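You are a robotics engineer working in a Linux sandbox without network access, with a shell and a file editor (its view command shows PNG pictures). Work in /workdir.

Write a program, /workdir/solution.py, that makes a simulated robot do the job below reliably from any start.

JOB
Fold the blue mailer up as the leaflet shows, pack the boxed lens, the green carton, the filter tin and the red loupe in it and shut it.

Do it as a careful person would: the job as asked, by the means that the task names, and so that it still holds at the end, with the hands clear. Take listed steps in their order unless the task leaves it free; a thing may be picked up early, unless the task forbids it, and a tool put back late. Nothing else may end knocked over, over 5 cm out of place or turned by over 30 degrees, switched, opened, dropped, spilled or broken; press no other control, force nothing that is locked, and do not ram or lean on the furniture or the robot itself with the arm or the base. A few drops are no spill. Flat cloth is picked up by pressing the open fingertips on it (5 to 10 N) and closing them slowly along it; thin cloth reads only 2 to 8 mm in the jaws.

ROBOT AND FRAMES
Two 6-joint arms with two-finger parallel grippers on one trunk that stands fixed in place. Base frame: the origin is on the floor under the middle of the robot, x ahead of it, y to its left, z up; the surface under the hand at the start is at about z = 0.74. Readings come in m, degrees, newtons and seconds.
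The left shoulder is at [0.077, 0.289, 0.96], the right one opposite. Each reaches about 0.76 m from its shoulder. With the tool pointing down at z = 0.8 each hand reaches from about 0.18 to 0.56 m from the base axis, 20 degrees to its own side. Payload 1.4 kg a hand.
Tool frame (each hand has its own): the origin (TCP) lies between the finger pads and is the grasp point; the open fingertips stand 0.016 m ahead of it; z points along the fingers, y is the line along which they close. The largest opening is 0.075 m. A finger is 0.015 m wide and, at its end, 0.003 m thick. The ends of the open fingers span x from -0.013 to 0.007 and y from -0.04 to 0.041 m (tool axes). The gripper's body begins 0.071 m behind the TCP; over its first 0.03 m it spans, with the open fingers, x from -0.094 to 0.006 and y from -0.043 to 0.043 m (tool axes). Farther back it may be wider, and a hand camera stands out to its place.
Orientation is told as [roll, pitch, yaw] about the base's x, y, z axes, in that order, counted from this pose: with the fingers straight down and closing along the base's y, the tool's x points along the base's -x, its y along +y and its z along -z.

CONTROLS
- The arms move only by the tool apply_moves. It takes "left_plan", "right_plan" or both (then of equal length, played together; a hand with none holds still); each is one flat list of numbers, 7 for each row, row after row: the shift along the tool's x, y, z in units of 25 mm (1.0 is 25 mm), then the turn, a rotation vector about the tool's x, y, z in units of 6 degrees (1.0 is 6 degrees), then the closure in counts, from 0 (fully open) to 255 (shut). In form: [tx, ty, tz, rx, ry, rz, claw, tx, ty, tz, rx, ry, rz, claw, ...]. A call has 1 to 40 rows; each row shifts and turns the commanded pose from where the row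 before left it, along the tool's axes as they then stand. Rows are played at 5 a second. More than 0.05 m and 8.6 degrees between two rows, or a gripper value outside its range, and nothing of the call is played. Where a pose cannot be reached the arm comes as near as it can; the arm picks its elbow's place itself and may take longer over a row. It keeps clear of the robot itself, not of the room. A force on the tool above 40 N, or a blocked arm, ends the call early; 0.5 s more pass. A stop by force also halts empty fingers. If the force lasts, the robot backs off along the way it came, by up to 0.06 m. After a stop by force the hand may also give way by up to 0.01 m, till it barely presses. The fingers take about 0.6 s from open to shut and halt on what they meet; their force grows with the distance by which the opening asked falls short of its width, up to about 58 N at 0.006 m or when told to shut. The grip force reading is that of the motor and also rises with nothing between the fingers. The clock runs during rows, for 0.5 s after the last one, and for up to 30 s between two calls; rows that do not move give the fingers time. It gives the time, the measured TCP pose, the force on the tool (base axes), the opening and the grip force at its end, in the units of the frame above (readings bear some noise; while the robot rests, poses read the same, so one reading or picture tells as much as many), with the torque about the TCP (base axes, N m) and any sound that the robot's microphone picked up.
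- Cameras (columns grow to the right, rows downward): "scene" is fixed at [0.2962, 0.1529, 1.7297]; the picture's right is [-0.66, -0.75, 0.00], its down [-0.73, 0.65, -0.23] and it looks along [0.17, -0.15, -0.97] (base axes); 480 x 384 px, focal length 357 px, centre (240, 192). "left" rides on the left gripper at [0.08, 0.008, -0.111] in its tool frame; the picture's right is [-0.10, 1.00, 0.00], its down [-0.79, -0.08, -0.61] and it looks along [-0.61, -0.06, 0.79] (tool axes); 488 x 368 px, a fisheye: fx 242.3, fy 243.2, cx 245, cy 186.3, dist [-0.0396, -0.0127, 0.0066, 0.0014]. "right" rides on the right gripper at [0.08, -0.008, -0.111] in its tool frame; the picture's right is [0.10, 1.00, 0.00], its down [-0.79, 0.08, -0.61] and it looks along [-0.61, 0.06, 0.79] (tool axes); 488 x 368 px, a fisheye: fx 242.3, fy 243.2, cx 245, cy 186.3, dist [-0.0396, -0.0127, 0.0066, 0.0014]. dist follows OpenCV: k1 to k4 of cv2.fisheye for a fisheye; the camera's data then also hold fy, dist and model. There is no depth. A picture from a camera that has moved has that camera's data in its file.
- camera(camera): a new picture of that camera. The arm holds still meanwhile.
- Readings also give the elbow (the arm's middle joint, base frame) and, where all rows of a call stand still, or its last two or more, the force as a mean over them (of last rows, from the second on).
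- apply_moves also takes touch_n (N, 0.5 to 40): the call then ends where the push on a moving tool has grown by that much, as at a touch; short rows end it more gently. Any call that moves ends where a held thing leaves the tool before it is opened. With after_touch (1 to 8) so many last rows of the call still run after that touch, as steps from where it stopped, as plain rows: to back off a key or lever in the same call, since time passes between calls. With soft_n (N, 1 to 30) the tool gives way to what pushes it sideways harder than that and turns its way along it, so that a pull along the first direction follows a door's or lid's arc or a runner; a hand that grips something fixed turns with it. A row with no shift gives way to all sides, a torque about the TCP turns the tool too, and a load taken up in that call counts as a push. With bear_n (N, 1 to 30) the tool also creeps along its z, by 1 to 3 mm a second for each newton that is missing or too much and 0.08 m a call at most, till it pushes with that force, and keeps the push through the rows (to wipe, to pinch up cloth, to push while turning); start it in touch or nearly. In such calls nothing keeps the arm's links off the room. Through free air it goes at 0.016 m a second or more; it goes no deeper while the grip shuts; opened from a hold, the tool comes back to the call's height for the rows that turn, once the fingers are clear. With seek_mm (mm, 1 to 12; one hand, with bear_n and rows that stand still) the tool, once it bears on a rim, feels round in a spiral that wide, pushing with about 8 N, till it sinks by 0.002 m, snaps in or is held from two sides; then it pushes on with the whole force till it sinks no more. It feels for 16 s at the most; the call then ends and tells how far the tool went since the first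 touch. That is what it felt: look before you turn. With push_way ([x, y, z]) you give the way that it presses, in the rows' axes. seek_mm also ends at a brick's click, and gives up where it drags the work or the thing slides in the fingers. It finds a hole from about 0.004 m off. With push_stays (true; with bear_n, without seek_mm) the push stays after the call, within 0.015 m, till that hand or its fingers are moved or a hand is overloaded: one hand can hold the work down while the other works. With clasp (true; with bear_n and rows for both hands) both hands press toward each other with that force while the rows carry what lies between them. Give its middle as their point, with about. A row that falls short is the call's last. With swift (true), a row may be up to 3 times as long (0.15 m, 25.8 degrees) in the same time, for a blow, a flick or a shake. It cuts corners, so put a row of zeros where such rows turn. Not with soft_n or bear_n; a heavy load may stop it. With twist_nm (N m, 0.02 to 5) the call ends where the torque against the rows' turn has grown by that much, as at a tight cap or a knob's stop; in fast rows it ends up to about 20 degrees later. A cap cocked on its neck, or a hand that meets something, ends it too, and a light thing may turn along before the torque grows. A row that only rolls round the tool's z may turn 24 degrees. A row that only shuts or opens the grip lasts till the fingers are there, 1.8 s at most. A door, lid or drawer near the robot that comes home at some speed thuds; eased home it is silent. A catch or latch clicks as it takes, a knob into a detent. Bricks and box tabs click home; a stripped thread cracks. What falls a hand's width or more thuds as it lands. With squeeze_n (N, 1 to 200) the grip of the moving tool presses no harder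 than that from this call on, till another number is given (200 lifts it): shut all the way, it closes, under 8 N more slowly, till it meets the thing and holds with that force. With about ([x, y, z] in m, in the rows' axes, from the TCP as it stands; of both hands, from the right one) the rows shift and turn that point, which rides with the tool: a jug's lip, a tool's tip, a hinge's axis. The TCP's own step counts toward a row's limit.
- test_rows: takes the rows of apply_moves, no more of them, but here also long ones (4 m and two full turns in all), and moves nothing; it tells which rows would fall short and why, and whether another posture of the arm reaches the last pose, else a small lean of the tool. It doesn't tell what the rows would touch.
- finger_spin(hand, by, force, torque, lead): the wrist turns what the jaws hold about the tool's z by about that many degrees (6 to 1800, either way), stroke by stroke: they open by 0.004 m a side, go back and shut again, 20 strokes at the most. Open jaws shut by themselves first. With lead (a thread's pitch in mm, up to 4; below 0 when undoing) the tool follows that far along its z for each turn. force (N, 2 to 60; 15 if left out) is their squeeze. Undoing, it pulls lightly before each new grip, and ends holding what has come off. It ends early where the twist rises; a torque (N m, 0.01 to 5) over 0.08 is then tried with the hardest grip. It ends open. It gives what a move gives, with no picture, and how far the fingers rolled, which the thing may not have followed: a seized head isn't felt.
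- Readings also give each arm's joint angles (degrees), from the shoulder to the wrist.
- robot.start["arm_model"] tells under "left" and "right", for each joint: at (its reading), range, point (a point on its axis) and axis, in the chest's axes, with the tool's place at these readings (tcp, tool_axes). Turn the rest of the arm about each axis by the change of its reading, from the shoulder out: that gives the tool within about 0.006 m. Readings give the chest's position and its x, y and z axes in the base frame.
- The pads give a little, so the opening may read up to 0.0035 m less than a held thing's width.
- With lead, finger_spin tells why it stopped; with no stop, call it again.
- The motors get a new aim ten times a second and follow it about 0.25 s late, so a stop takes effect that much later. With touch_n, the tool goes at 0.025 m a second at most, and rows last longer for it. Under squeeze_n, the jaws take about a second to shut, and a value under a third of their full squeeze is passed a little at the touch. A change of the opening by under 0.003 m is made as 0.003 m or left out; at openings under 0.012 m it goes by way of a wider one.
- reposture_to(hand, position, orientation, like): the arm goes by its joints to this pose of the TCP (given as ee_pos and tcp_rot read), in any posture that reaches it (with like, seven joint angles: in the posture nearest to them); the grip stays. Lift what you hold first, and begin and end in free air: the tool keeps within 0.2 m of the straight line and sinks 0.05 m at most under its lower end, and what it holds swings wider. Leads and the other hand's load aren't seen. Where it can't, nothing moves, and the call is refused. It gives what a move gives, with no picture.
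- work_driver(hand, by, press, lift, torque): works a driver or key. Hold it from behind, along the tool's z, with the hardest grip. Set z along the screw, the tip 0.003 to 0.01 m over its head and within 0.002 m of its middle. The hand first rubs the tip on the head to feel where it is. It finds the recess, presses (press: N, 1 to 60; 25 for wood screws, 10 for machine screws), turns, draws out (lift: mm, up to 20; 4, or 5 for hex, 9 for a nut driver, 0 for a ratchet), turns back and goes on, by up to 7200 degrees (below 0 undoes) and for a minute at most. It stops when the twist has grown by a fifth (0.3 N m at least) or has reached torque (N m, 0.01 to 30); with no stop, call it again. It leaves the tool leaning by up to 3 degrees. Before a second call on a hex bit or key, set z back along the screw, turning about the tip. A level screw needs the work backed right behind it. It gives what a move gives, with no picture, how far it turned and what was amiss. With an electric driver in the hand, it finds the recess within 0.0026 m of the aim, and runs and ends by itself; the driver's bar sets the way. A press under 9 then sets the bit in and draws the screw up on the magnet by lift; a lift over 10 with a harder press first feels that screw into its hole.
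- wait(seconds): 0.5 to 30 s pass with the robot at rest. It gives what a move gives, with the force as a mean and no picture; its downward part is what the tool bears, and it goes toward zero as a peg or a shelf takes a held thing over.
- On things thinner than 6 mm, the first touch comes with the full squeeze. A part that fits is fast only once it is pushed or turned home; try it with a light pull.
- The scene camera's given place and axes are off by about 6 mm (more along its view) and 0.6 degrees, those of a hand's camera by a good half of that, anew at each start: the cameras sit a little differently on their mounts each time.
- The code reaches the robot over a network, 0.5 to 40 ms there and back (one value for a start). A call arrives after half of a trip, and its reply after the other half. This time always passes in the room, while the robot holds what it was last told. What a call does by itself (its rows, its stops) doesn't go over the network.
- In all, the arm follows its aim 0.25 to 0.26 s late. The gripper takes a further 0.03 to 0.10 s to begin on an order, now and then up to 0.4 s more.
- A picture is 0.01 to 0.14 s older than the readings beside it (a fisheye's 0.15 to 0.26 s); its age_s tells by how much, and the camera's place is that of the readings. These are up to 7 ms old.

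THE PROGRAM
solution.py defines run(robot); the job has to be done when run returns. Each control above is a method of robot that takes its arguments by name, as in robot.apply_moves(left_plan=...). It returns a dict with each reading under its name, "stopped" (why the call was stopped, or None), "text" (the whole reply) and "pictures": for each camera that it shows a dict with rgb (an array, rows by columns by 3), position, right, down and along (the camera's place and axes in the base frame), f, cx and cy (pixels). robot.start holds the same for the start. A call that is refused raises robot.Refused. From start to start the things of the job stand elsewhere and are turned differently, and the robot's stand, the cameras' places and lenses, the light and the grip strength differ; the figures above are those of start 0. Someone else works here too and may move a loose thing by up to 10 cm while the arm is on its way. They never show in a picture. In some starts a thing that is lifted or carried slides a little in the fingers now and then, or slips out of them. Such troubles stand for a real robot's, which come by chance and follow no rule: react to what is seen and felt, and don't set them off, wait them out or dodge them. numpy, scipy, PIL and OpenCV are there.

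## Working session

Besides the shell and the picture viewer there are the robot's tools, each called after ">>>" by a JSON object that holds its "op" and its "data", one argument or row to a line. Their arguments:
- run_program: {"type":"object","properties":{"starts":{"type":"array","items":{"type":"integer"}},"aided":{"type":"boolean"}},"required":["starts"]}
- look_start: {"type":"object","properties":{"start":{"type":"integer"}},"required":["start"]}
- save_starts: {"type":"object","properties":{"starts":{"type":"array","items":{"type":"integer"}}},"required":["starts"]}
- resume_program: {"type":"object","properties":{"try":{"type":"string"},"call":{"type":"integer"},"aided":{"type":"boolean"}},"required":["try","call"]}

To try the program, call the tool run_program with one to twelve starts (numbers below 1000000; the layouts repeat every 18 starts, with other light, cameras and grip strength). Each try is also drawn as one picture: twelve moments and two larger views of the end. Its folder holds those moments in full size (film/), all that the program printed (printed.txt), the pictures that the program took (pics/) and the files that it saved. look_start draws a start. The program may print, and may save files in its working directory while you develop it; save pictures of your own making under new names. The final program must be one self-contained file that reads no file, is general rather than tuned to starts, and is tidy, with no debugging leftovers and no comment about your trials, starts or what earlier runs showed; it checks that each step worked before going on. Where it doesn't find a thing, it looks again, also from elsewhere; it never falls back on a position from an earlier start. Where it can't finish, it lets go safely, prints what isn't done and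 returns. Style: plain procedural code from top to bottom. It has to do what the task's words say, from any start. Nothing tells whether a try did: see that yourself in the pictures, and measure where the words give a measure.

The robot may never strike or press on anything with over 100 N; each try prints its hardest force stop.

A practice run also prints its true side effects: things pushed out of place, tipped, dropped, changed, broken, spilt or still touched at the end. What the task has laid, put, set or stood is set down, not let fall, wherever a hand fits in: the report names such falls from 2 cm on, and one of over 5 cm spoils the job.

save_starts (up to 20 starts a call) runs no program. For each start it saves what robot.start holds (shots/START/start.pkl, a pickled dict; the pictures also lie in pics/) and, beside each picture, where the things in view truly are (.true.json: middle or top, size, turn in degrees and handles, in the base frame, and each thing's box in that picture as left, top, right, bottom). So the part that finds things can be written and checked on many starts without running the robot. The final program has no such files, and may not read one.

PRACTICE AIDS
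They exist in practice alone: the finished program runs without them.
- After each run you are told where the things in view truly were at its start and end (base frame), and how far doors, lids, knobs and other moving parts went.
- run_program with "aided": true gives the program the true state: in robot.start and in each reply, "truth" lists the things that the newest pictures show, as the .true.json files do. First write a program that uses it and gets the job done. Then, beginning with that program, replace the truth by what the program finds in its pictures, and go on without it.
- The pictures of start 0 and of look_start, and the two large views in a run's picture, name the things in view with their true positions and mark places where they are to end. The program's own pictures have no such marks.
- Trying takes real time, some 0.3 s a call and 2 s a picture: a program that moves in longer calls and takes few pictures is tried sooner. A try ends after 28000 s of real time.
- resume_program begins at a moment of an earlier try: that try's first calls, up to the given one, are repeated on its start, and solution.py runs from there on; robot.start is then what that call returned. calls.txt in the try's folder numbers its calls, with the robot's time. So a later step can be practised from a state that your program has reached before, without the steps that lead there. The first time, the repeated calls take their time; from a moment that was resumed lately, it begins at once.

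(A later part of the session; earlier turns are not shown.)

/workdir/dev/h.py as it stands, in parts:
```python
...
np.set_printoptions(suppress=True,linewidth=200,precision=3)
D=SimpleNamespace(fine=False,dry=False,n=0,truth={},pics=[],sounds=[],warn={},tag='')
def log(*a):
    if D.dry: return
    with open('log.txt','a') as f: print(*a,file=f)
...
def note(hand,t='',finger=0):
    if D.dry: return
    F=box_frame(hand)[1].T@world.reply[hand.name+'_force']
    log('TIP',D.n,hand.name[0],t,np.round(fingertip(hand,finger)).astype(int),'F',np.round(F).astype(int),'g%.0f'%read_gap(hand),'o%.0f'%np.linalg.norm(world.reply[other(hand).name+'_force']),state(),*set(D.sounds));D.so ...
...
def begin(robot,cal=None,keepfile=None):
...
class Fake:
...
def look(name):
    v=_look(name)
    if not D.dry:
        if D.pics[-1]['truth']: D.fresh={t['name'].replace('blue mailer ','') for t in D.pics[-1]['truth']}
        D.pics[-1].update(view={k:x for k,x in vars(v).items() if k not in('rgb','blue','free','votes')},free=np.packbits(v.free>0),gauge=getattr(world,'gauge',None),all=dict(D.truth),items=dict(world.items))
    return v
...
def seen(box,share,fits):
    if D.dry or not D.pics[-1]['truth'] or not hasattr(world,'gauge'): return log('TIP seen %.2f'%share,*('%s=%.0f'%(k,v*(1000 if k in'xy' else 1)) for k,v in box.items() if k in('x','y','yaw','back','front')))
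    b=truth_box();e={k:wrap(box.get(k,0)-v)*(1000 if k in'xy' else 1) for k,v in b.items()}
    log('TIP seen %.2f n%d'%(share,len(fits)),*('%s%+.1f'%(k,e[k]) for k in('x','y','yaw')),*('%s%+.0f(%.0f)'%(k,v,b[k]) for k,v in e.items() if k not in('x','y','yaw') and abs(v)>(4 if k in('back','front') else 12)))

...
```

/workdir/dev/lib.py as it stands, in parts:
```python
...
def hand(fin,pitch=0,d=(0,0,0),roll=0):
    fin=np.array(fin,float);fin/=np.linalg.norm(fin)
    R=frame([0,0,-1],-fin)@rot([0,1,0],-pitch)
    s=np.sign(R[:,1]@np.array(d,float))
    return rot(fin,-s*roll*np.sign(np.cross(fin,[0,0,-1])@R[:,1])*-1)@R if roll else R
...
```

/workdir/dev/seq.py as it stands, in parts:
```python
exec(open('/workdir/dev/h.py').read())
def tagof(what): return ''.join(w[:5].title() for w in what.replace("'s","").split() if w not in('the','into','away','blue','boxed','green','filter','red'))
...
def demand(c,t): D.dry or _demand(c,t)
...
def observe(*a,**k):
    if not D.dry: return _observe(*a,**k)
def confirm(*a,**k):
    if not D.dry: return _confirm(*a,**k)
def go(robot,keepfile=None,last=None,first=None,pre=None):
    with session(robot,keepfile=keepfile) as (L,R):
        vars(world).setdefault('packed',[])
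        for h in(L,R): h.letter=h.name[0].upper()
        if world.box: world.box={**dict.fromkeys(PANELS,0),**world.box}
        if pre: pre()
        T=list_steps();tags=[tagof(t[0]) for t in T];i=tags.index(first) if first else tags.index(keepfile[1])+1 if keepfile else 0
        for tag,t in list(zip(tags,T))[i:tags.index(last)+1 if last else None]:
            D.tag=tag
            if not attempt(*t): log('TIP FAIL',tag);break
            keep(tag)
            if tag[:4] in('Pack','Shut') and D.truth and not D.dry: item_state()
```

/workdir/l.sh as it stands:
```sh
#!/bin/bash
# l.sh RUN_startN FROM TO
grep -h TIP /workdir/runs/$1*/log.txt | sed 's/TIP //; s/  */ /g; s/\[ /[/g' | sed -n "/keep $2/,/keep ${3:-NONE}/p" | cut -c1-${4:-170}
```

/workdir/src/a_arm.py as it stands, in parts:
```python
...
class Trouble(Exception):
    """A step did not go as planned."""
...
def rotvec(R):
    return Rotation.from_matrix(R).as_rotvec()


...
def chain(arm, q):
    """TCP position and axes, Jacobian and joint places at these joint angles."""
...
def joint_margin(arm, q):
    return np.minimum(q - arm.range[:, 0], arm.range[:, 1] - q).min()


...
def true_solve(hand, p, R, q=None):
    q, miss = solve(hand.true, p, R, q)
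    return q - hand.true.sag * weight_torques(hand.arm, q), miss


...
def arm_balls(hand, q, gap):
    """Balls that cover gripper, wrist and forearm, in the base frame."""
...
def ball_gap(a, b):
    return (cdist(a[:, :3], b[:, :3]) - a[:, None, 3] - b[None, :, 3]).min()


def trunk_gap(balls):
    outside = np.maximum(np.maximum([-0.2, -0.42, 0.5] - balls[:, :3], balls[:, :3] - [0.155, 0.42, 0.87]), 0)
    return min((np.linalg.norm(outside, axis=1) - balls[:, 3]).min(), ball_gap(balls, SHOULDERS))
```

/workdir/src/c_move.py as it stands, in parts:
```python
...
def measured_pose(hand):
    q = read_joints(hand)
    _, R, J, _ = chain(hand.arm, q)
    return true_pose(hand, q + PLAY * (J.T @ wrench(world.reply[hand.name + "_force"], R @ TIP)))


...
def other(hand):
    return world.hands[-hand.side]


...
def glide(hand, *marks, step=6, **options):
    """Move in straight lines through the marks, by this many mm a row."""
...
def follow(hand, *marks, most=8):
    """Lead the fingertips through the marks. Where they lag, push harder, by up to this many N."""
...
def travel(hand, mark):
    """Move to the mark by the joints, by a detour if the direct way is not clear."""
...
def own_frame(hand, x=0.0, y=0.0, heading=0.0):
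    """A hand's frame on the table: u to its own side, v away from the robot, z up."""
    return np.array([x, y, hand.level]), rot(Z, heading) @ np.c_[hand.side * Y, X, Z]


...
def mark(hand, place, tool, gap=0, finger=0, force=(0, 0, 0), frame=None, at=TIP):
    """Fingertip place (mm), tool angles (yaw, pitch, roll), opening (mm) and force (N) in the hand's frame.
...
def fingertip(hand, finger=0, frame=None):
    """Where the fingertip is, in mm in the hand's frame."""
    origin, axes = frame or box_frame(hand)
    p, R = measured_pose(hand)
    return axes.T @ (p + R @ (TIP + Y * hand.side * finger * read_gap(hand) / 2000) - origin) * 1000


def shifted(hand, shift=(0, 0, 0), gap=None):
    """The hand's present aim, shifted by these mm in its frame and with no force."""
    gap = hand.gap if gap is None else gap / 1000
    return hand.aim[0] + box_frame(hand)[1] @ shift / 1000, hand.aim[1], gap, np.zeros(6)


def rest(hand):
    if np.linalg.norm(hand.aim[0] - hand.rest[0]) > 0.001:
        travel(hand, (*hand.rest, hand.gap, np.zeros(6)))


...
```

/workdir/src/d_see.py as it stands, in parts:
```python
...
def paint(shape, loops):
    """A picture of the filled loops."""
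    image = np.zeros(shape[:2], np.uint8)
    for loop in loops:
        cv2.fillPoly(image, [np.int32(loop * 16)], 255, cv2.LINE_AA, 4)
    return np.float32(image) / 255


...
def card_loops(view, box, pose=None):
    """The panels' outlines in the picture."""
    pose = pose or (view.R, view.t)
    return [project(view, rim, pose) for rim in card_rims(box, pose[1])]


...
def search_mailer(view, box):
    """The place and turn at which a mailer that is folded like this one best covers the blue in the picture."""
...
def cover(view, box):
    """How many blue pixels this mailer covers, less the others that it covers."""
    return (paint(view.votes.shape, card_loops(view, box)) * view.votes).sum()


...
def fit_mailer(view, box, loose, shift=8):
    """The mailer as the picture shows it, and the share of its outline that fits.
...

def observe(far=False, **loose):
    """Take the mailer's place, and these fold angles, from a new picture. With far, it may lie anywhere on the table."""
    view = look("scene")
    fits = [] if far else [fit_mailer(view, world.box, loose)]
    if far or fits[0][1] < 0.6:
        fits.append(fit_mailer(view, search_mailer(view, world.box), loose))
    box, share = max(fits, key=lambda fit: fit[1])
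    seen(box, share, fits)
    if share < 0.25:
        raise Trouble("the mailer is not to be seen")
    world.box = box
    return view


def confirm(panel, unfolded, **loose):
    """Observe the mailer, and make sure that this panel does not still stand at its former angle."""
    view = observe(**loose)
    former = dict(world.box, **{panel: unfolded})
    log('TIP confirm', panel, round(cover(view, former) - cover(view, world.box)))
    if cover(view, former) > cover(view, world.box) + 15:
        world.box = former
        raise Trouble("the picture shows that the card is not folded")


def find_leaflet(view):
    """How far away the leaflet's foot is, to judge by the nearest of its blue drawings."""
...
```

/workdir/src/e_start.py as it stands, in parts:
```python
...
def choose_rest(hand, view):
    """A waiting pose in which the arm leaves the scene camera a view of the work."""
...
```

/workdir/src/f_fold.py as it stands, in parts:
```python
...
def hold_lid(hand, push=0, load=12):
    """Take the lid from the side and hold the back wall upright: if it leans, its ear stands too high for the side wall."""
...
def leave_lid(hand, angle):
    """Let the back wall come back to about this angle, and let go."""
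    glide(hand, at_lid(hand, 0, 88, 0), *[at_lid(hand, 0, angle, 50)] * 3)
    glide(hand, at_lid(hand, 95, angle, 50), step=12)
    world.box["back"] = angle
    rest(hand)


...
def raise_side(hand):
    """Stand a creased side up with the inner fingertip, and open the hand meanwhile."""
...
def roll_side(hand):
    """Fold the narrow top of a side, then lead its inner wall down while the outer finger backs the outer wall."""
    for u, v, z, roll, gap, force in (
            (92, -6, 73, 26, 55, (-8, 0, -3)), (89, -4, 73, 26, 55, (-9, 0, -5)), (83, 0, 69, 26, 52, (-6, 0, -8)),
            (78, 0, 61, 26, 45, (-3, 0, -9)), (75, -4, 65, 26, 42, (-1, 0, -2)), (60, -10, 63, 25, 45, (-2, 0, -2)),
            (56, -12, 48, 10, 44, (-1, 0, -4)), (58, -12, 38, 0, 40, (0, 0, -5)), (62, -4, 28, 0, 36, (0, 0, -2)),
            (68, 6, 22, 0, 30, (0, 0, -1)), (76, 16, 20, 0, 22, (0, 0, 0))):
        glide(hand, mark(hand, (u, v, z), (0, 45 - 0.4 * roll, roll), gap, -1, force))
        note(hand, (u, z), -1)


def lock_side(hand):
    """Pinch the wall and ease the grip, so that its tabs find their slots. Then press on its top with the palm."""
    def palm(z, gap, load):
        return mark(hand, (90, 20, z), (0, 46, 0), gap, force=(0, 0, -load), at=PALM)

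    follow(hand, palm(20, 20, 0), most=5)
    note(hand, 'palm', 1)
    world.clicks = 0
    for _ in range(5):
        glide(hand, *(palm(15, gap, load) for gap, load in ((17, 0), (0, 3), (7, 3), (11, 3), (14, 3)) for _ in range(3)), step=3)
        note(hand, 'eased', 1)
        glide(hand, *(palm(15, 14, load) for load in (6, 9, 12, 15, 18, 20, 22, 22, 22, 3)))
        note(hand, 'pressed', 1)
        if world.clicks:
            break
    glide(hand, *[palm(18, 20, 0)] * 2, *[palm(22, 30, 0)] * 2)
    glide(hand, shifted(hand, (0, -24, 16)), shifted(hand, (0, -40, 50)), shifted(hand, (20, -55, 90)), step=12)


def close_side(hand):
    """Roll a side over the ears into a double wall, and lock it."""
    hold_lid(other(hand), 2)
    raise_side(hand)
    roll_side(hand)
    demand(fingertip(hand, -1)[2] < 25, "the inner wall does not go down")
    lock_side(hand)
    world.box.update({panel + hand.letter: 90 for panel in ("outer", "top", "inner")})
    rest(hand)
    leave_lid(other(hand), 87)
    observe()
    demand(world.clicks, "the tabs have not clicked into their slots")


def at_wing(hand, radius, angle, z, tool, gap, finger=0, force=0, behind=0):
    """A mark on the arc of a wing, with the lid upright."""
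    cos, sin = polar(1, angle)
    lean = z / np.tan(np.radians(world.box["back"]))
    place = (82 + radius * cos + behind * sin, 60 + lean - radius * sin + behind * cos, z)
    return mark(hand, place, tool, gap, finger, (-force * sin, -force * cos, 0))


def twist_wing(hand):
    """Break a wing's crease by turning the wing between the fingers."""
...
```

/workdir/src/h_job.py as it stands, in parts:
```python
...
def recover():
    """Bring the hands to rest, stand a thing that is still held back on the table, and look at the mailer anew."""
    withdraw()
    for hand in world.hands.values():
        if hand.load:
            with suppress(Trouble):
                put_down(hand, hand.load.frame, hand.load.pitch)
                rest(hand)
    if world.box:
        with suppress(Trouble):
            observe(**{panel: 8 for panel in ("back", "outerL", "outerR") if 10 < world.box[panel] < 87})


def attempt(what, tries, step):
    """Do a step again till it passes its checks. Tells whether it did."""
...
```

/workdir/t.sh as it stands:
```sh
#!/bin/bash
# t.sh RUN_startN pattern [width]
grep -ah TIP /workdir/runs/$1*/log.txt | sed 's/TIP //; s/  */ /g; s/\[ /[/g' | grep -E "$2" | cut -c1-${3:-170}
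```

```bash
cd /workdir && for r in 103_start5 106_start22 098_start9 098_start12; do echo "# $r"; ./t.sh $r " (palm|eased|pressed|\(76, 20\)) .*|level" 150 | sed 's/ F \[/ F[/; s/ o[0-9]* / /' | grep -vE "^(2|3)[0-9][0-9] " | tail -n 11; done
```

```text
# 103_start5
579 l (76, 20) [75 11 17] F[-1 -2 0] g22 fearL=90 outerL=89 topL=81 innerL=85 X=404 Y=2
582 l palm [97 14 16] F[-2 -4 1] g19 innerL=89
585 l eased [99 13 7] F[0 -2 1] g14 topL=70 innerL=108
586 l pressed [99 14 7] F[0 -2 1] g14 
587 l eased [99 18 10] F[1 0 1] g14 lid=2 topL=77 innerL=102
588 l pressed [99 16 6] F[-1 -3 4] g14 topL=91 innerL=89 click, click heard: click, click
# 106_start22
432 r pressed [103 8 5] F[1 -4 6] g14 
433 r eased [102 8 5] F[1 -2 2] g14 innerR=107
434 r pressed [102 8 5] F[-1 -5 4] g14 
435 r eased [102 10 6] F[-2 -2 4] g14 innerR=109
436 r pressed [104 8 5] F[0 -6 6] g14 
437 r eased [104 9 5] F[0 -2 2] g14 topR=75 innerR=104
438 r pressed [104 9 5] F[1 -5 5] g14 topR=81 innerR=99 click, click heard: click, click
551 l (76, 20) [74 -3 16] F[2 -12 12] g24 topL=93 innerL=67
554 l palm [98 0 16] F[1 -13 15] g22 topL=86 innerL=77 Y=3
555 l eased [101 8 6] F[0 -1 2] g14 fearL=90 topL=83 innerL=97 click, click heard: click, click
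556 l pressed [101 9 4] F[0 -4 8] g14 topL=91 innerL=88
# 098_start9
level [0.1 0.3 0.1] [0.27 0.67 0.49 0.42 0.47 0.34]
level [-1. -1.8 -1.6] [0.19 0.65 0.46 0.42 0.42 0.37]
426 r palm [97 19 17] F[-1 0 0] g20 outerR=89 innerR=90 X=401
546 l palm [99 28 23] F[-1 1 -1] g19 lid=3 topL=78 innerL=90 tilt=2
# 098_start12
level [-1.4 -1.4 -2.3] [0.26 0.61 0.47 0.39 0.48 0.43]
level [1.7 0.5 0.8] [0.25 0.6 0.45 0.33 0.42 0.32]
469 r palm [100 19 18] F[0 0 -1] g21 topR=70 innerR=108 X=394
584 l palm [99 4 9] F[-1 -7 3] g21 fearL=90 outerL=89 topL=82 innerL=85 X=404 Y=2
```

```bash
cd /workdir && ./t.sh 106_start18 "click" 150 | head -3; python3 - <<'E'
import sys
sys.path.insert(0,'/workdir/dev');from ed import *
F='src/f_fold.py'
sub(F,'''(62, -4, 28, 0, 36, (0, 0, -2)),
            (68, 6, 22, 0, 30, (0, 0, -1)), (76, 16, 20, 0, 22, (0, 0, 0))):''','''(62, -2, 28, 0, 36, (0, 2, -2)),
            (67, 12, 24, 0, 31, (0, 3, 0))):''')
fun(F,'lock_side','''def lock_side(hand):
    """Pinch the wall and ease the grip, so that its tabs find their slots. Then press on its top with the palm."""
    def palm(z, gap, load):
        return mark(hand, (90 - max(gap - 16, 0) / 2, 30, z), (0, 51, 0), gap, force=(0, 2, -load), at=PALM)

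    follow(hand, palm(24, 30, 0), most=8)
    note(hand, 'palm', 1)
    for _ in range(5):
        for gap, load, z in ((22, 0, 20), (17, 3, 14), (12, 6, 12), (7, 6, 12), (12, 6, 12), (14, 10, 12), (14, 15, 12), (14, 20, 12)):
            glide(hand, *[palm(z, gap, load)] * 3, step=3)
            note(hand, (gap, load, round(np.degrees(np.arccos(-measured_pose(hand)[1][2, 2])))), 1)
        glide(hand, palm(12, 14, 3))
        if world.clicks:
            break
    glide(hand, *[palm(18, 20, 0)] * 2, *[palm(22, 30, 0)] * 2)
    glide(hand, shifted(hand, (0, -30, 16)), shifted(hand, (0, -50, 50)), shifted(hand, (20, -65, 90)), step=12)
''')
sub(F,'''    hold_lid(other(hand), 2)
    raise_side(hand)
''','''    world.clicks = 0
    hold_lid(other(hand), 2)
    raise_side(hand)
''')
sub(F,'demand(fingertip(hand, -1)[2] < 25','demand(fingertip(hand, -1)[2] < 30')
fun('src/d_see.py','confirm','''def confirm(panel, unfolded, **loose):
    """Observe the mailer, and make sure that this panel does not still stand at its former angle."""
    view = observe(**loose)
    former = dict(world.box, **{panel: unfolded})
    change = np.subtract(*(paint(view.votes.shape, card_loops(view, box)) for box in (former, world.box)))
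    change *= cv2.erode(np.uint8(np.abs(change) > 0.5), np.ones((3, 3))) * view.free
    log('TIP confirm', panel, round((change * view.votes).sum()), round(np.abs(change).sum()))
    if (change * view.votes).sum() > 15 + 0.3 * np.abs(change).sum():
        world.box = former
        raise Trouble("the picture shows that the card is not folded")
''')
sub('dev/seq.py','def go(robot,keepfile=None,last=None,first=None,pre=None):','def go(robot,keepfile=None,last=None,first=None,pre=None,once=False):')
sub('dev/seq.py','if not attempt(*t):','if not attempt(t[0],1 if once else t[1],t[2]):')
E
cat > solution.py <<'E'
exec(open('/workdir/dev/seq.py').read())
def run(robot): go(robot,('106_start21','CreasRightSide'),'LockRightSide',once=True)
if __name__=='__main__': run(Fake(3))
E
cd /tmp; python3 /workdir/solution.py
```

```text
retry LockRightSide call 478: the tabs have not clicked into their slots | demand:30 < demand:10 < close_side:345 l:[372. -78. 170.] g50 r:[355. -94. 
499 r (78, 61) [76 -28 44] F [0 -1 3] g45 o12 topR=81 heard: click, click click, click
retry LockRightSide call 524: the tabs have not clicked into their slots | demand:30 < demand:10 < close_side:345 l:[381. -47. 172.] g50 r:[344. -108.
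  near ('LockRightSide', 'l', 'wingL') (-9, array([62, 98, 94]))
  near ('LockRightSide', 'r', 'innerR') (-11, array([106,   0,  58]))
  near ('LockRightSide', 'r', 'bearR') (-3, array([90, 30, 12]))
```

>>> {"op": "resume_program", "data": {
  "try": "106_start21",
  "call": 477,
  "aided": true
}}

```text
start 21: the program ran to its end; ended at 1091 s after 41 calls; force stops 0; side effects: none; picture: runs/107_start21/film.png
truly, at the start (base frame, m): blue mailer middle [0.401, 0.036, 0.741], turned -69.0 degrees; boxed lens middle [0.477, 0.282, 0.753], turned -70.0 degrees; blue mailer inside top [0.405, 0.037, 0.743], turned -69.0 degrees; green carton middle [0.352, 0.294, 0.751], turned 22.0 degrees; filter tin middle [0.354, -0.229, 0.75], turned 145.0 degrees; red loupe middle [0.66, -0.083, 0.754], turned -6.0 degrees; blue mailer left wall top middle [0.346, 0.18, 0.741], turned to 0.0 degrees (shut 90.0, open 0.0); blue mailer left outer wall middle [0.357, 0.15, 0.741], turned to -0.0 degrees (shut 90.0, open 0.0); blue mailer left inner wall middle [0.335, 0.21, 0.741], turned to 0.0 degrees (shut 90.0, open 0.0); blue mailer left back ear middle [0.441, 0.175, 0.741], turned to 0.0 degrees (shut 90.0, open 0.0); blue mailer left front ear middle [0.279, 0.113, 0.741], turned to -0.0 degrees (shut 90.0, open 0.0); blue mailer back wall middle [0.483, 0.067, 0.741], turned to -0.0 degrees (shut 90.0, open 0.0); blue mailer front wall middle [0.319, 0.005, 0.741], turned to 0.0 degrees (shut 90.0, open 0.0); blue mailer left lid wing middle [0.529, 0.195, 0.741], turned to 0.0 degrees (shut 90.0, open 0.0); blue mailer right front ear middle [0.361, -0.104, 0.741], turned to -0.0 degrees (shut 90.0, open 0.0); blue mailer lid middle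 [0.564, 0.098, 0.741], turned to -0.0 degrees (shut 90.0, open 0.0)
truly, at the end (base frame, m): blue mailer middle [0.414, -0.001, 0.741], turned -89.0 degrees; boxed lens middle [0.442, 0.404, 0.753], turned 31.0 degrees; blue mailer inside top [0.418, -0.001, 0.743], turned -89.0 degrees; green carton middle [0.381, 0.405, 0.751], turned 92.0 degrees; filter tin middle [0.392, -0.396, 0.75], turned 85.0 degrees; red loupe middle [0.579, -0.394, 0.754], turned -125.0 degrees; blue mailer left inner wall middle [0.409, 0.186, 0.743], turned to 0.0 degrees (shut 90.0, open 0.0); blue mailer left wall top middle [0.41, 0.154, 0.742], turned to 0.0 degrees (shut 90.0, open 0.0); blue mailer left front ear middle [0.336, 0.108, 0.769], turned to -36.4 degrees (shut 90.0, open 0.0); blue mailer right lid wing middle [0.477, -0.103, 0.858], turned to 1.0 degrees (shut 90.0, open 0.0); blue mailer right wall top middle [0.416, -0.091, 0.799], turned to 91.4 degrees (shut 90.0, open 0.0); blue mailer right front ear middle [0.382, -0.092, 0.77], turned to 89.5 degrees (shut 90.0, open 0.0); blue mailer left lid wing middle [0.472, 0.104, 0.858], turned to -0.7 degrees (shut 90.0, open 0.0); blue mailer left outer wall middle [0.411, 0.122, 0.742], turned to 0.6 degrees (shut 90.0, open 0.0); blue mailer right outer wall middle [0.416, -0.094, 0.771], turned to 89.5 degrees (shut 90.0, open 0.0); blue mailer right inner wall middle [0.416, -0.087, 0.771], turned to 87.9 degrees (shut 90.0, open 0.0)
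truly, parts that move: blue mailer left wall top turns from 90 (shut) to 0 (open) degrees: 0 at the start, -0.2 to 0.2 on the way, 0 at the end; blue mailer left outer wall turns from 90 (shut) to 0 (open) degrees: -0 at the start, -0 to 0.6 on the way, 0.6 at the end; blue mailer left inner wall turns from 90 (shut) to 0 (open) degrees: 0 at the start, -0.2 to 0 on the way, 0 at the end; blue mailer left back ear turns from 90 (shut) to 0 (open) degrees: 0 at the start, 0 to 0 on the way, 0 at the end; blue mailer left front ear turns from 90 (shut) to 0 (open) degrees: -0 at the start, -76.6 to -0 on the way, -36.4 at the end; blue mailer back wall turns from 90 (shut) to 0 (open) degrees: -0 at the start, -0.1 to 133.5 on the way, 88.2 at the end; blue mailer front wall turns from 90 (shut) to 0 (open) degrees: 0 at the start, 0 to 161.2 on the way, 88 at the end; blue mailer left lid wing turns from 90 (shut) to 0 (open) degrees: 0 at the start, -1 to 0.1 on the way, -0.7 at the end
```

```bash
cd /workdir; ./t.sh 107 . 150 | sed 's/ F \[/ F[/; s/ o[0-9]* / /' | tail -n +8 | head -40
```

```text
495 r (60, 63) [59 -13 61] F[1 0 2] g45 outerR=90 topR=82
496 r (56, 48) [53 -15 45] F[-1 0 3] g45 topR=95 innerR=21
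497 r (58, 38) [59 -17 32] F[0 0 2] g40 front=86 topR=98 innerR=37
498 r (62, 28) [66 -7 23] F[0 -2 1] g35 innerR=48
499 r (67, 24) [72 9 22] F[0 -3 0] g29 fearR=92 innerR=54
502 r palm [101 28 21] F[1 -3 0] g29 
503 r (22, 0, 51) [101 28 21] F[1 -6 6] g23 topR=92 innerR=69
504 r (17, 3, 51) [101 29 21] F[5 -10 15] g20 topR=83 innerR=82
505 r (12, 6, 52) [100 29 20] F[4 -12 17] g14 bearR=92 topR=71 innerR=102
506 r (7, 6, 52) [100 29 20] F[2 -12 17] g9 fearR=90 bearR=90 innerR=110
507 r (12, 6, 52) [101 29 13] F[1 -4 9] g12 topR=91 innerR=88 heard: click, click click, click
508 r (14, 10, 52) [99 29 13] F[-1 -4 13] g15 
509 r (14, 15, 52) [99 30 13] F[1 -4 18] g15 
510 r (14, 20, 52) [99 30 12] F[0 -5 23] g15 
seen 0.61 n1 x-1.1 y-1.5 yaw-0.2
== keep LockRightSide call 518 front=88
```

```bash
cd /workdir && python3 - <<'E'
import sys
sys.path.insert(0,'/workdir/dev');from ed import *
F='src/f_fold.py'
fun(F,'roll_side','''def roll_side(hand, *stations):
    """Lead the inner fingertip over a side while the outer finger backs its outer wall. A station: place, roll, opening, force."""
    for u, v, z, roll, gap, force in stations:
        glide(hand, mark(hand, (u, v, z), (0, 45 - 0.4 * roll, roll), gap, -1, force))
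        note(hand, (u, z), -1)


def fold_top(hand):
    """Fold the narrow top of a side first: the farther it is folded, the more readily the tabs go into their slots."""
    roll_side(hand, (92, -6, 73, 26, 55, (-8, 0, -3)), (89, -4, 73, 26, 55, (-9, 0, -5)), (83, 0, 69, 26, 52, (-6, 0, -8)),
              (78, 0, 61, 26, 45, (-3, 0, -9)), (75, -4, 65, 26, 42, (-1, 0, -2)))


def catch_side(hand):
    """Stand a side up again that has been rolled and has sprung open."""
    travel(hand, mark(hand, (125, -8, 110), (0, 28, 42), 70, -1))
    roll_side(hand, (112, -8, 80, 42, 70, (0, 0, 0)), (82, -8, 82, 36, 56, (-2, 0, 0)), (64, -10, 72, 28, 48, (-3, 0, 0)))
''')
fun(F,'lock_side','''def lock_side(hand):
    """Pinch the wall and ease the grip, so that its tabs find their slots, and press on its top with the palm."""
    def palm(z, gap, load=0):
        return mark(hand, (90 - max(gap - 16, 0) / 2, 30, z), (0, 51, 0), gap, force=(0, 2, -load), at=PALM)

    follow(hand, palm(24, 30))
    note(hand, 'palm', 1)
    for load in (14, 18, 22, 22):
        glide(hand, *(palm(*station) for station in ((20, 22), (18, 17), (16, 12, 2), (16, 7, 2)) for _ in range(3)), step=3)
        note(hand, 'pinched', 1)
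        glide(hand, *(palm(*station) for station in ((15, 12, 3), (12, 13, 6), (12, 14, 10), (12, 14, load)) for _ in range(3)), step=3)
        note(hand, 'pressed', 1)
        glide(hand, palm(12, 14, 3))
        if world.clicks:
            break
    glide(hand, *[palm(18, 20)] * 2, *[palm(22, 30)] * 2)
    glide(hand, shifted(hand, (0, -30, 16)), shifted(hand, (0, -50, 50)), shifted(hand, (20, -65, 90)), step=12)
''')
fun(F,'close_side','''def close_side(hand):
    """Roll a side over the ears into a double wall, and lock it."""
    outer, top, inner = (panel + hand.letter for panel in ("outer", "top", "inner"))
    if not world.troubled:
        world.clicks = 0
    if not world.clicks:
        hold_lid(other(hand), 2)
        if world.box[top] < 30:
            raise_side(hand)
            fold_top(hand)
        else:
            catch_side(hand)
        world.box.update({outer: 65, top: 52, inner: 55})
        roll_side(hand, (60, -10, 63, 25, 45, (-2, 0, -2)), (56, -12, 48, 10, 44, (-1, 0, -4)), (58, -12, 38, 0, 40, (0, 0, -5)),
                  (62, -2, 28, 0, 36, (0, 2, -2)), (67, 12, 24, 0, 31, (0, 3, 0)))
        demand(fingertip(hand, -1)[2] < 32, "the inner wall does not go down")
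        D.skip or lock_side(hand)
        rest(hand)
        leave_lid(other(hand), 87 if world.clicks else 80)
        demand(world.clicks, "the tabs have not clicked into their slots")
    world.box.update({outer: 90, top: 90, inner: 90})
    observe()
''')
fun('src/d_see.py','observe','''def observe(far=False, **loose):
    """Take the mailer's place, and these fold angles, from a new picture. With far, it may lie anywhere on the table."""
    view = look("scene")
    box, share = (world.box, 0) if far else fit_mailer(view, world.box, loose)
    if share < 0.6:
        elsewhere = fit_mailer(view, search_mailer(view, world.box), loose)
        if far or cover(view, elsewhere[0]) > max(1.15 * cover(view, box), 0):
            box, share = elsewhere
    seen(box, share, [])
    demand(share > 0.2, "the mailer is not to be seen")
    world.box = box
    return view
''')
sub('src/h_job.py','{panel: 8 for','{panel: 10 for')
sub('dev/h.py','D=SimpleNamespace(fine=False,','D=SimpleNamespace(skip=False,fine=False,')
E
./l.sh 106_start22 LockLeftSide NONE 170 | head -14;  ./l.sh 103_start5 lockL wings 150
```

```text
== keep LockLeftSide call 563 lid=2
566 r lid [64 61 98] F [0 1 6] g34 o1 back=90 wingR=2 X=414 Y=7 yaw=-95
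569 l turned [91 42 120] F [-1 -1 0] g2 o5 lid=-0 wingL=66 X=407
585 l wrapped [56 62 107] F [0 1 0] g0 o7 lid=2 wingR=8 wingL=31 X=399 Y=-6 yaw=-89 tilt=2
retry FoldLidWings call 585: a wing has slipped off the finger | demand:30 < demand:10 < wrap_wing:381 < fold_wings:395 l:[56. 62. 107.] g0 r:[73. 61. 95.] g34 
seen 0.50 n2 x+14.6 y-0.8 yaw+178.4
595 r lid [62 64 103] F [0 0 9] g34 o1 wingR=1 X=423 Y=4 yaw=-98 tilt=0
598 l turned [92 47 123] F [0 0 0] g2 o8 lid=0 wingR=8 wingL=64 X=417 Y=2 yaw=-95
611 l wrapped [61 61 111] F [4 -3 2] g3 o10 lid=6 wingR=13 wingL=7 X=414 Y=-1 yaw=-92 tilt=5
retry FoldLidWings call 611: a wing has slipped off the finger | demand:30 < demand:10 < wrap_wing:381 < fold_wings:395 l:[61. 61. 111.] g3 r:[64. 64. 100.] g34 
seen 0.49 n2 x+15.3 y-2.5 yaw-179.7
621 r lid [63 65 101] F [0 1 9] g34 o1 lid=2 wingR=-1 wingL=20 X=446 Y=8 yaw=-105 tilt=0
624 l turned [93 45 120] F [1 0 -2] g2 o6 lid=-0 wingR=4 wingL=65 X=437 yaw=-101
retry FoldLidWings call 625: a pose is out of the left arm's reach | travel:208 < wrap_wing:376 < fold_wings:395 l:[147. 28. 147.] g25 r:[64. 60. 99.] g34 wingR=2 wingL=3
== keep lockL call 595 wingR=-1
598 r lid [63 61 97] F [1 -2 8] g2 o0 wingR=2 X=406 Y=6 tilt=2
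601 l turned [94 46 119] F [0 1 1] g2 o7 lid=4 wingL=60
614 l wrapped [60 62 107] F [3 2 1] g6 o8 wingL=172
620 r turned [92 43 118] F [-1 2 -1] g2 o8 wingR=61 X=408 Y=4
632 r wrapped [59 63 105] F [5 1 2] g6 o7 wingR=172
== keep wings call 638 lid=1 wingR=103 wingL=103 X=420 Y=9 tilt=0
```

```bash
cd /workdir && for r in 106_start22 106_start21 106_start18 107; do ./t.sh $r " [lr] (lid|front) " 110 | grep -E " lid |g[1-9][0-9]" ; done; grep -a -n "" runs/106_start22/calls.txt | sed -n '563,568p' | cut -c1-260
```

```text
324 l lid [61 68 103] F [2 0 12] g2 o2 back=88 lid=3 X=397 Y=5
401 l lid [61 68 103] F [3 0 11] g2 o1 back=86 lid=5 X=406 Y=1 yaw=-86
448 r lid [62 65 99] F [1 2 11] g2 o1 back=88 lid=2 X=410 Y=5 yaw=-88
529 r lid [63 61 101] F [3 0 13] g2 o1 
566 r lid [64 61 98] F [0 1 6] g34 o1 back=90 wingR=2 X=414 Y=7 yaw=-95
595 r lid [62 64 103] F [0 0 9] g34 o1 wingR=1 X=423 Y=4 yaw=-98 tilt=0
621 r lid [63 65 101] F [0 1 9] g34 o1 lid=2 wingR=-1 wingL=20 X=446 Y=8 yaw=-105 tilt=0
399 l lid [62 68 101] F [1 1 12] g2 o0 back=89 lid=2 X=404 Y=2
480 l lid [63 65 96] F [3 1 11] g2 o0 back=87 X=412 Y=-1
533 l lid [61 62 102] F [2 -1 12] g2 o2 back=84 lid=5 X=422 Y=-1 yaw=-83
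565 l lid [62 64 100] F [4 1 12] g2 o1 back=81 lid=9 tuck=93 bearR=84 outerR=41 topR=56 innerR=57 wingL=-0 Y=-
354 l lid [64 63 99] F [1 2 12] g2 o1 back=87 lid=3 Y=-10
435 l lid [63 63 97] F [2 2 11] g2 o1 back=88 X=377 Y=-11
484 l lid [61 61 99] F [1 0 14] g34 o1 lid=3 wingL=6 X=379 yaw=-87
530 l lid [62 61 98] F [1 0 13] g34 o1 wingL=4 X=382 yaw=-79
481 l lid [63 66 97] F [3 0 10] g2 o1 front=84 back=87 lid=3 tuck=86 fearR=93 bearR=84 outerR=48 topR=10 fearL
563:563 1109.7 s camera
564:564 1115.6 s apply_moves
565:565 1117.8 s apply_moves
566:566 1120.2 s apply_moves
567:567 1126.2 s apply_moves
568:568 1127.9 s apply_moves
```

```bash
cd /workdir && ./t.sh 106_start19 "ODD|retry|^off|gauge" 330 | sed -n '1,16p' | sed 's/demand[^ ]* < //'; ./t.sh 106_start20 "ODD|retry|park|found close" 330 | sed -n '1,7p'; for s in 18 21 24; do ./t.sh 106_start$s "retry (Slide|Clear)" 250; done
```

```text
gauge -5.3 7.3 yaw 1.73 far 0.625
off 8.9 0.421 0.051 146.232
off 6.3 0.406 0.031 158.693
off 4.4 0.388 -0.011 169.379
off 2.1 0.377 0.035 -179.215
ODD 218 left hand out of reach, approached as far as the arm can: row 5 (row 5: the arm would meet the robot's body; short by 0.01 m and 0.0 degrees)
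retry SlideMailePlace call 219: the left arm fell short of a pose | send:106 < send:85 < glide:119 < push_along:75 < station_mailer:99 l:[-179. -153. 3.] g0 r:[398. -79. 169.] g0 
off 2.1 0.377 0.035 -179.209
ODD 226 left hand out of reach, approached as far as the arm can: row 5 (row 5: the arm would meet the robot's body; short by 0.009 m and 0.0 degrees)
retry SlideMailePlace call 227: the left arm fell short of a pose | send:106 < send:85 < glide:119 < push_along:75 < station_mailer:99 l:[-179. -154. 4.] g0 r:[397. -81. 169.] g18 
off 2.1 0.377 0.035 -179.21
ODD 234 left hand out of reach, approached as far as the arm can: row 5 (row 5: the arm would meet the robot's body; short by 0.009 m and 0.0 degrees)
retry SlideMailePlace call 235: the left arm fell short of a pose | send:106 < send:85 < glide:119 < push_along:75 < station_mailer:99 l:[-179. -155. 4.] g0 r:[397. -82. 169.] g36 
off 2.1 0.377 0.035 -179.212
ODD 242 left hand out of reach, approached as far as the arm can: row 5 (row 5: the arm would meet the robot's body; short by 0.007 m and 0.0 degrees)
retry SlideMailePlace call 243: the left arm fell short of a pose | send:106 < send:85 < glide:119 < push_along:75 < station_mailer:99 l:[-178. -155. 3.] g0 r:[397. -82. 169.] g54 
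park boxed lens 67.5 left 293 0 [0.39 0.4 0.742] -30
found close boxed lens 0.62 [0.407 0.305 113. ] err -0 -3 0
park green carton 7.3749733199919625 left 421 -20 [0.39 0.4 0.742] 60
ODD 170 left hand out of reach, approached as far as the arm can: row 11 (row 11: the arm would meet the robot's body; short by 0.012 m and 3.0 degrees)
retry ClearCarto call 171: the left arm fell short of a pose | send:106 < send:85 < travel:210 < pick:71 < park:140 < clear_away:152 l:[137. -253. 61.] g75 r:[353. 168. 173.] g75 
park green carton 7.3749733199919625 left 421 -20 [0.39 0.4 0.742] 60
ODD 178 left hand out of reach, approached as far as the arm can: row 11 (row 11: the arm would meet the robot's body; short by 0.011 m and 3.0 degrees)
retry ClearLoupe call 176: the right arm was stopped: stopped in row 7 (right hand): the held thing left the tool; the commanded pose is now the measured one | send:102 < send:85 < glide:119 < pick:88 < park:140 < clear_away:152 l:[325. -326. 168.] g
retry SlideMailePlace call 202: a pose is out of the left arm's reach | send:108 < send:85 < glide:119 < push_along:79 < station_mailer:99 l:[192. -75. -0.] g0 r:[417. -0. 171.] g0 
retry SlideMailePlace call 215: a pose is out of the right arm's reach | send:108 < send:85 < glide:119 < push_along:79 < station_mailer:99 l:[344. 172. 171.] g0 r:[210. 30. 0.] g0 X=446 Y=19 yaw=-31
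retry SlideMailePlace call 171: a pose is out of the left arm's reach | send:108 < send:85 < glide:119 < push_along:79 < station_mailer:99 l:[-5. 176. 23.] g0 r:[283. -501. 172.] g0 X=428 Y=-107 yaw=8
```

```bash
cd /workdir && cat > solution.py <<'E'
exec(open('/workdir/dev/seq.py').read())
def run(robot):
    L,R=begin(robot);v=look('scene')
    for h in(L,R): choose_rest(h,v);rest(h)
    g=np.random.default_rng(3);out=[]
    while len(out)<700:
        h=(L,R)[len(out)%2]
        fr=own_frame(h,g.uniform(.16,.33),g.uniform(-.2,.45)*h.side,g.uniform(-130,130))
        m=mark(h,(0,0,g.uniform(0,130)),(0,g.uniform(-30,50),g.uniform(-25,25)),0,frame=fr)
        q,e=true_solve(h,*m[:2])
        if e>1e-4 or joint_margin(h.arm,q)<4: continue
        B=arm_balls(h,q,h.gap);o=other(h)
        if not -.012<trunk_gap(B)<.05 or ball_gap(B,arm_balls(o,o.q,o.gap))<.06: continue
        q1,e=true_solve(h,m[0]+[.07,0,.03],m[1])
        if e>1e-4: continue
        last=h.sent;rows=[]
        for qq in [*np.linspace(h.q,q1,5)[1:],q]:
            n=chain(h.arm,qq)[:2];rows+=[*(last[1].T@(n[0]-last[0])/.025),*(np.degrees(rotvec(last[1].T@n[1]))/6),255*(1-h.gap/.075)];last=n
        try: t=robot.test_rows(**{h.name+'_plan':[float(np.clip(x,0,255)) if i%7==6 else float(x) for i,x in enumerate(rows)]})['text']
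        except robot.Refused as e: t='REF'+str(e)
        out.append((h.side,q,B,t,m[:2]))
    pickle.dump(out,open('body.pkl','wb'))
E
```

```text
(no output)
```

>>> {"op": "run_program", "data": {
  "starts": [2]
}}

```text
start 2: the program ran to its end; ended at 27 s after 703 calls; force stops 0; side effects: none; picture: runs/108_start2/film.png
truly, at the start (base frame, m): blue mailer middle [0.338, -0.044, 0.741], turned -125.0 degrees; boxed lens middle [0.407, 0.303, 0.753], turned 112.0 degrees; blue mailer inside top [0.341, -0.046, 0.743], turned -125.0 degrees; green carton middle [0.207, 0.219, 0.751], turned -23.0 degrees; filter tin middle [0.294, -0.278, 0.75], turned -35.0 degrees; red loupe middle [0.27, -0.458, 0.754], turned -85.0 degrees; blue mailer right back ear middle [0.341, -0.189, 0.741], turned to 0.0 degrees (shut 90.0, open 0.0); blue mailer front wall middle [0.266, 0.007, 0.741], turned to 0.0 degrees (shut 90.0, open 0.0); blue mailer left front ear middle [0.335, 0.101, 0.741], turned to -0.0 degrees (shut 90.0, open 0.0); blue mailer right lid wing middle [0.421, -0.23, 0.741], turned to 0.0 degrees (shut 90.0, open 0.0); blue mailer right outer wall middle [0.267, -0.144, 0.741], turned to -0.0 degrees (shut 90.0, open 0.0); blue mailer right wall top middle [0.248, -0.17, 0.741], turned to 0.0 degrees (shut 90.0, open 0.0); blue mailer right inner wall middle [0.23, -0.196, 0.741], turned to 0.0 degrees (shut 90.0, open 0.0); blue mailer back wall middle [0.41, -0.095, 0.741], turned to -0.0 degrees (shut 90.0, open 0.0); blue mailer left outer wall middle [0.409, 0.056, 0.741], turned to -0.0 degrees (shut 90.0, open 0.0); blue mailer lid middle [0.48, -0.145, 0.741], turned to -0.0 degrees (shut 90.0, open 0.0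)
truly, at the end (base frame, m): blue mailer middle [0.338, -0.044, 0.741], turned -125.0 degrees; boxed lens middle [0.407, 0.303, 0.753], turned 112.0 degrees; blue mailer inside top [0.341, -0.046, 0.743], turned -125.0 degrees; green carton middle [0.207, 0.219, 0.751], turned -23.0 degrees; filter tin middle [0.294, -0.278, 0.75], turned -35.0 degrees; red loupe middle [0.27, -0.458, 0.754], turned -85.0 degrees; blue mailer right lid wing middle [0.421, -0.23, 0.741], turned to 0.0 degrees (shut 90.0, open 0.0); blue mailer right back ear middle [0.341, -0.189, 0.741], turned to 0.0 degrees (shut 90.0, open 0.0); blue mailer right inner wall middle [0.23, -0.196, 0.741], turned to 0.0 degrees (shut 90.0, open 0.0); blue mailer right wall top middle [0.248, -0.17, 0.741], turned to 0.0 degrees (shut 90.0, open 0.0); blue mailer right outer wall middle [0.267, -0.144, 0.741], turned to -0.0 degrees (shut 90.0, open 0.0); blue mailer left front ear middle [0.335, 0.101, 0.741], turned to -0.0 degrees (shut 90.0, open 0.0); blue mailer lid middle [0.48, -0.145, 0.741], turned to -0.0 degrees (shut 90.0, open 0.0); blue mailer back wall middle [0.41, -0.095, 0.741], turned to -0.0 degrees (shut 90.0, open 0.0); blue mailer left inner wall middle [0.446, 0.108, 0.741], turned to 0.0 degrees (shut 90.0, open 0.0); blue mailer right front ear middle [0.2, -0.088, 0.741], turned to -0.0 degrees (shut 90.0, open 0.0)
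truly, parts that move: blue mailer right back ear turns from 90 (shut) to 0 (open) degrees: 0 at the start, 0 to 0 on the way, 0 at the end; blue mailer front wall turns from 90 (shut) to 0 (open) degrees: 0 at the start, 0 to 0 on the way, 0 at the end; blue mailer left front ear turns from 90 (shut) to 0 (open) degrees: -0 at the start, -0 to -0 on the way, -0 at the end; blue mailer right lid wing turns from 90 (shut) to 0 (open) degrees: 0 at the start, 0 to 0 on the way, 0 at the end; blue mailer right outer wall turns from 90 (shut) to 0 (open) degrees: -0 at the start, -0 to -0 on the way, -0 at the end; blue mailer right wall top turns from 90 (shut) to 0 (open) degrees: 0 at the start, 0 to 0 on the way, 0 at the end; blue mailer right inner wall turns from 90 (shut) to 0 (open) degrees: 0 at the start, 0 to 0 on the way, 0 at the end; blue mailer back wall turns from 90 (shut) to 0 (open) degrees: -0 at the start, -0 to -0 on the way, -0 at the end
```

```bash
cd /workdir; python3 - <<'E'
import pickle,re,collections
O=pickle.load(open('runs/108_start2/body.pkl','rb'))
c=collections.Counter(re.sub(r'[\d.]+','#',o[3])[:230] for o in O)
for k,v in c.most_common(6): print(v,repr(k))
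E
```

```text
570 'every row is in reach'
32 "right hand would fall short: row # (row #: the arm would meet the robot's body; short by # m and # degrees; no clear posture reaches the last pose from here)"
20 "left hand would fall short: row # (row #: the arm would meet the robot's body; short by # m and # degrees; no clear posture reaches the last pose from here)"
15 "right hand would fall short: row # (row #: the arm would meet the robot's body; short by # m and # degrees; no clear posture reaches the last pose from here; it does with the tool turned by [-#, #, -#] degrees about the base axes)"
15 "left hand would fall short: row # (row #: the arm would meet the robot's body; short by # m and # degrees; no clear posture reaches the last pose from here; it does with the tool turned by [-#, #, -#] degrees about the base axes)"
14 "right hand would fall short: row # (row #: the arm would meet the robot's body; short by # m and # degrees; no clear posture reaches the last pose from here; it does with the tool turned by [-#, #, #] degrees about the base axes)"
```

```bash
cd /workdir && cat > /tmp/t.py <<'E'
exec(open('/workdir/dev/h.py').read())
O=pickle.load(open('runs/108_start2/body.pkl','rb'))
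bad=np.array(['body' in o[3] for o in O]);B=np.array([o[2] for o in O]);print(bad.sum(),B.shape)
out=np.maximum(np.maximum([-0.2,-0.42,0.5]-B[...,:3],B[...,:3]-[0.155,0.42,0.87]),0);G=(np.linalg.norm(out,axis=2)-B[...,3])*1e3
S=np.array([(cdist(b[:,:3],SHOULDERS[:,:3])-b[:,3:]-.08).min(1) for b in B])*1e3
n=B.shape[1];grp=dict(fing=range(0,22),palm=range(22,34),body=range(34,37),brk=range(37,41),cam=[41],fore=range(42,49),wr=range(49,n))
for k,r in grp.items():
    m=np.isin(np.minimum(G,S).argmin(1),list(r));g=np.minimum(G,S).min(1)
    print(k,m.sum(),[(lo,'%d/%d'%((m&bad&(g>=lo)&(g<lo+6)).sum(),(m&(g>=lo)&(g<lo+6)).sum())) for lo in range(-12,50,6)])
g=np.minimum(G,S).min(1)
for i in np.argsort(-g*bad)[:14]:
    j=np.minimum(G,S)[i].argmin();print(round(g[i]),j,np.round(B[i,j,:3],3),'S' if S[i].min()<G[i].min() else 'G',re.findall(r'short by ([\d.]+)',O[i][3]),O[i][0])
E
python3 /tmp/t.py
```

```text
130 (700, 54, 4)
fing 360 [(-12, '58/63'), (-6, '26/32'), (0, '13/36'), (6, '5/34'), (12, '3/30'), (18, '0/24'), (24, '0/27'), (30, '0/35'), (36, '0/26'), (42, '0/33'), (48, '0/20')]
palm 5 [(-12, '0/0'), (-6, '2/2'), (0, '1/1'), (6, '0/0'), (12, '0/0'), (18, '0/0'), (24, '0/0'), (30, '0/2'), (36, '0/0'), (42, '0/0'), (48, '0/0')]
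body 0 [(-12, '0/0'), (-6, '0/0'), (0, '0/0'), (6, '0/0'), (12, '0/0'), (18, '0/0'), (24, '0/0'), (30, '0/0'), (36, '0/0'), (42, '0/0'), (48, '0/0')]
brk 0 [(-12, '0/0'), (-6, '0/0'), (0, '0/0'), (6, '0/0'), (12, '0/0'), (18, '0/0'), (24, '0/0'), (30, '0/0'), (36, '0/0'), (42, '0/0'), (48, '0/0')]
cam 304 [(-12, '13/31'), (-6, '7/31'), (0, '0/36'), (6, '0/32'), (12, '0/33'), (18, '0/30'), (24, '0/28'), (30, '0/24'), (36, '0/24'), (42, '0/25'), (48, '0/10')]
fore 19 [(-12, '1/1'), (-6, '0/1'), (0, '0/1'), (6, '0/3'), (12, '0/1'), (18, '0/3'), (24, '0/1'), (30, '0/3'), (36, '0/3'), (42, '0/2'), (48, '0/0')]
wr 12 [(-12, '1/1'), (-6, '0/1'), (0, '0/2'), (6, '0/2'), (12, '0/2'), (18, '0/0'), (24, '0/2'), (30, '0/2'), (36, '0/0'), (42, '0/0'), (48, '0/0')]
18 21 [0.186 0.053 0.828] G ['0.008'] -1
17 21 [ 0.185 -0.11   0.825] G ['0.006'] -1
12 21 [ 0.18 -0.19  0.84] G ['0.004'] -1
11 11 [0.136 0.435 0.802] G ['0.035'] 1
9 20 [0.177 0.42  0.796] G ['0.013'] 1
9 4 [0.17  0.434 0.86 ] G ['0.007'] 1
9 7 [0.177 0.398 0.834] G ['0.008'] 1
6 11 [0.161 0.428 0.857] G ['0.008'] 1
5 18 [ 0.173 -0.359  0.852] G ['0.012'] -1
5 33 [0.175 0.114 0.857] G ['0.013'] -1
4 0 [0.163 0.354 0.789] G ['0.004'] 1
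4 0 [0.163 0.015 0.804] G ['0.01'] -1
3 11 [ 0.162 -0.191  0.861] G ['0.005'] -1
3 2 [ 0.168 -0.057  0.856] G ['0.004'] 1
```

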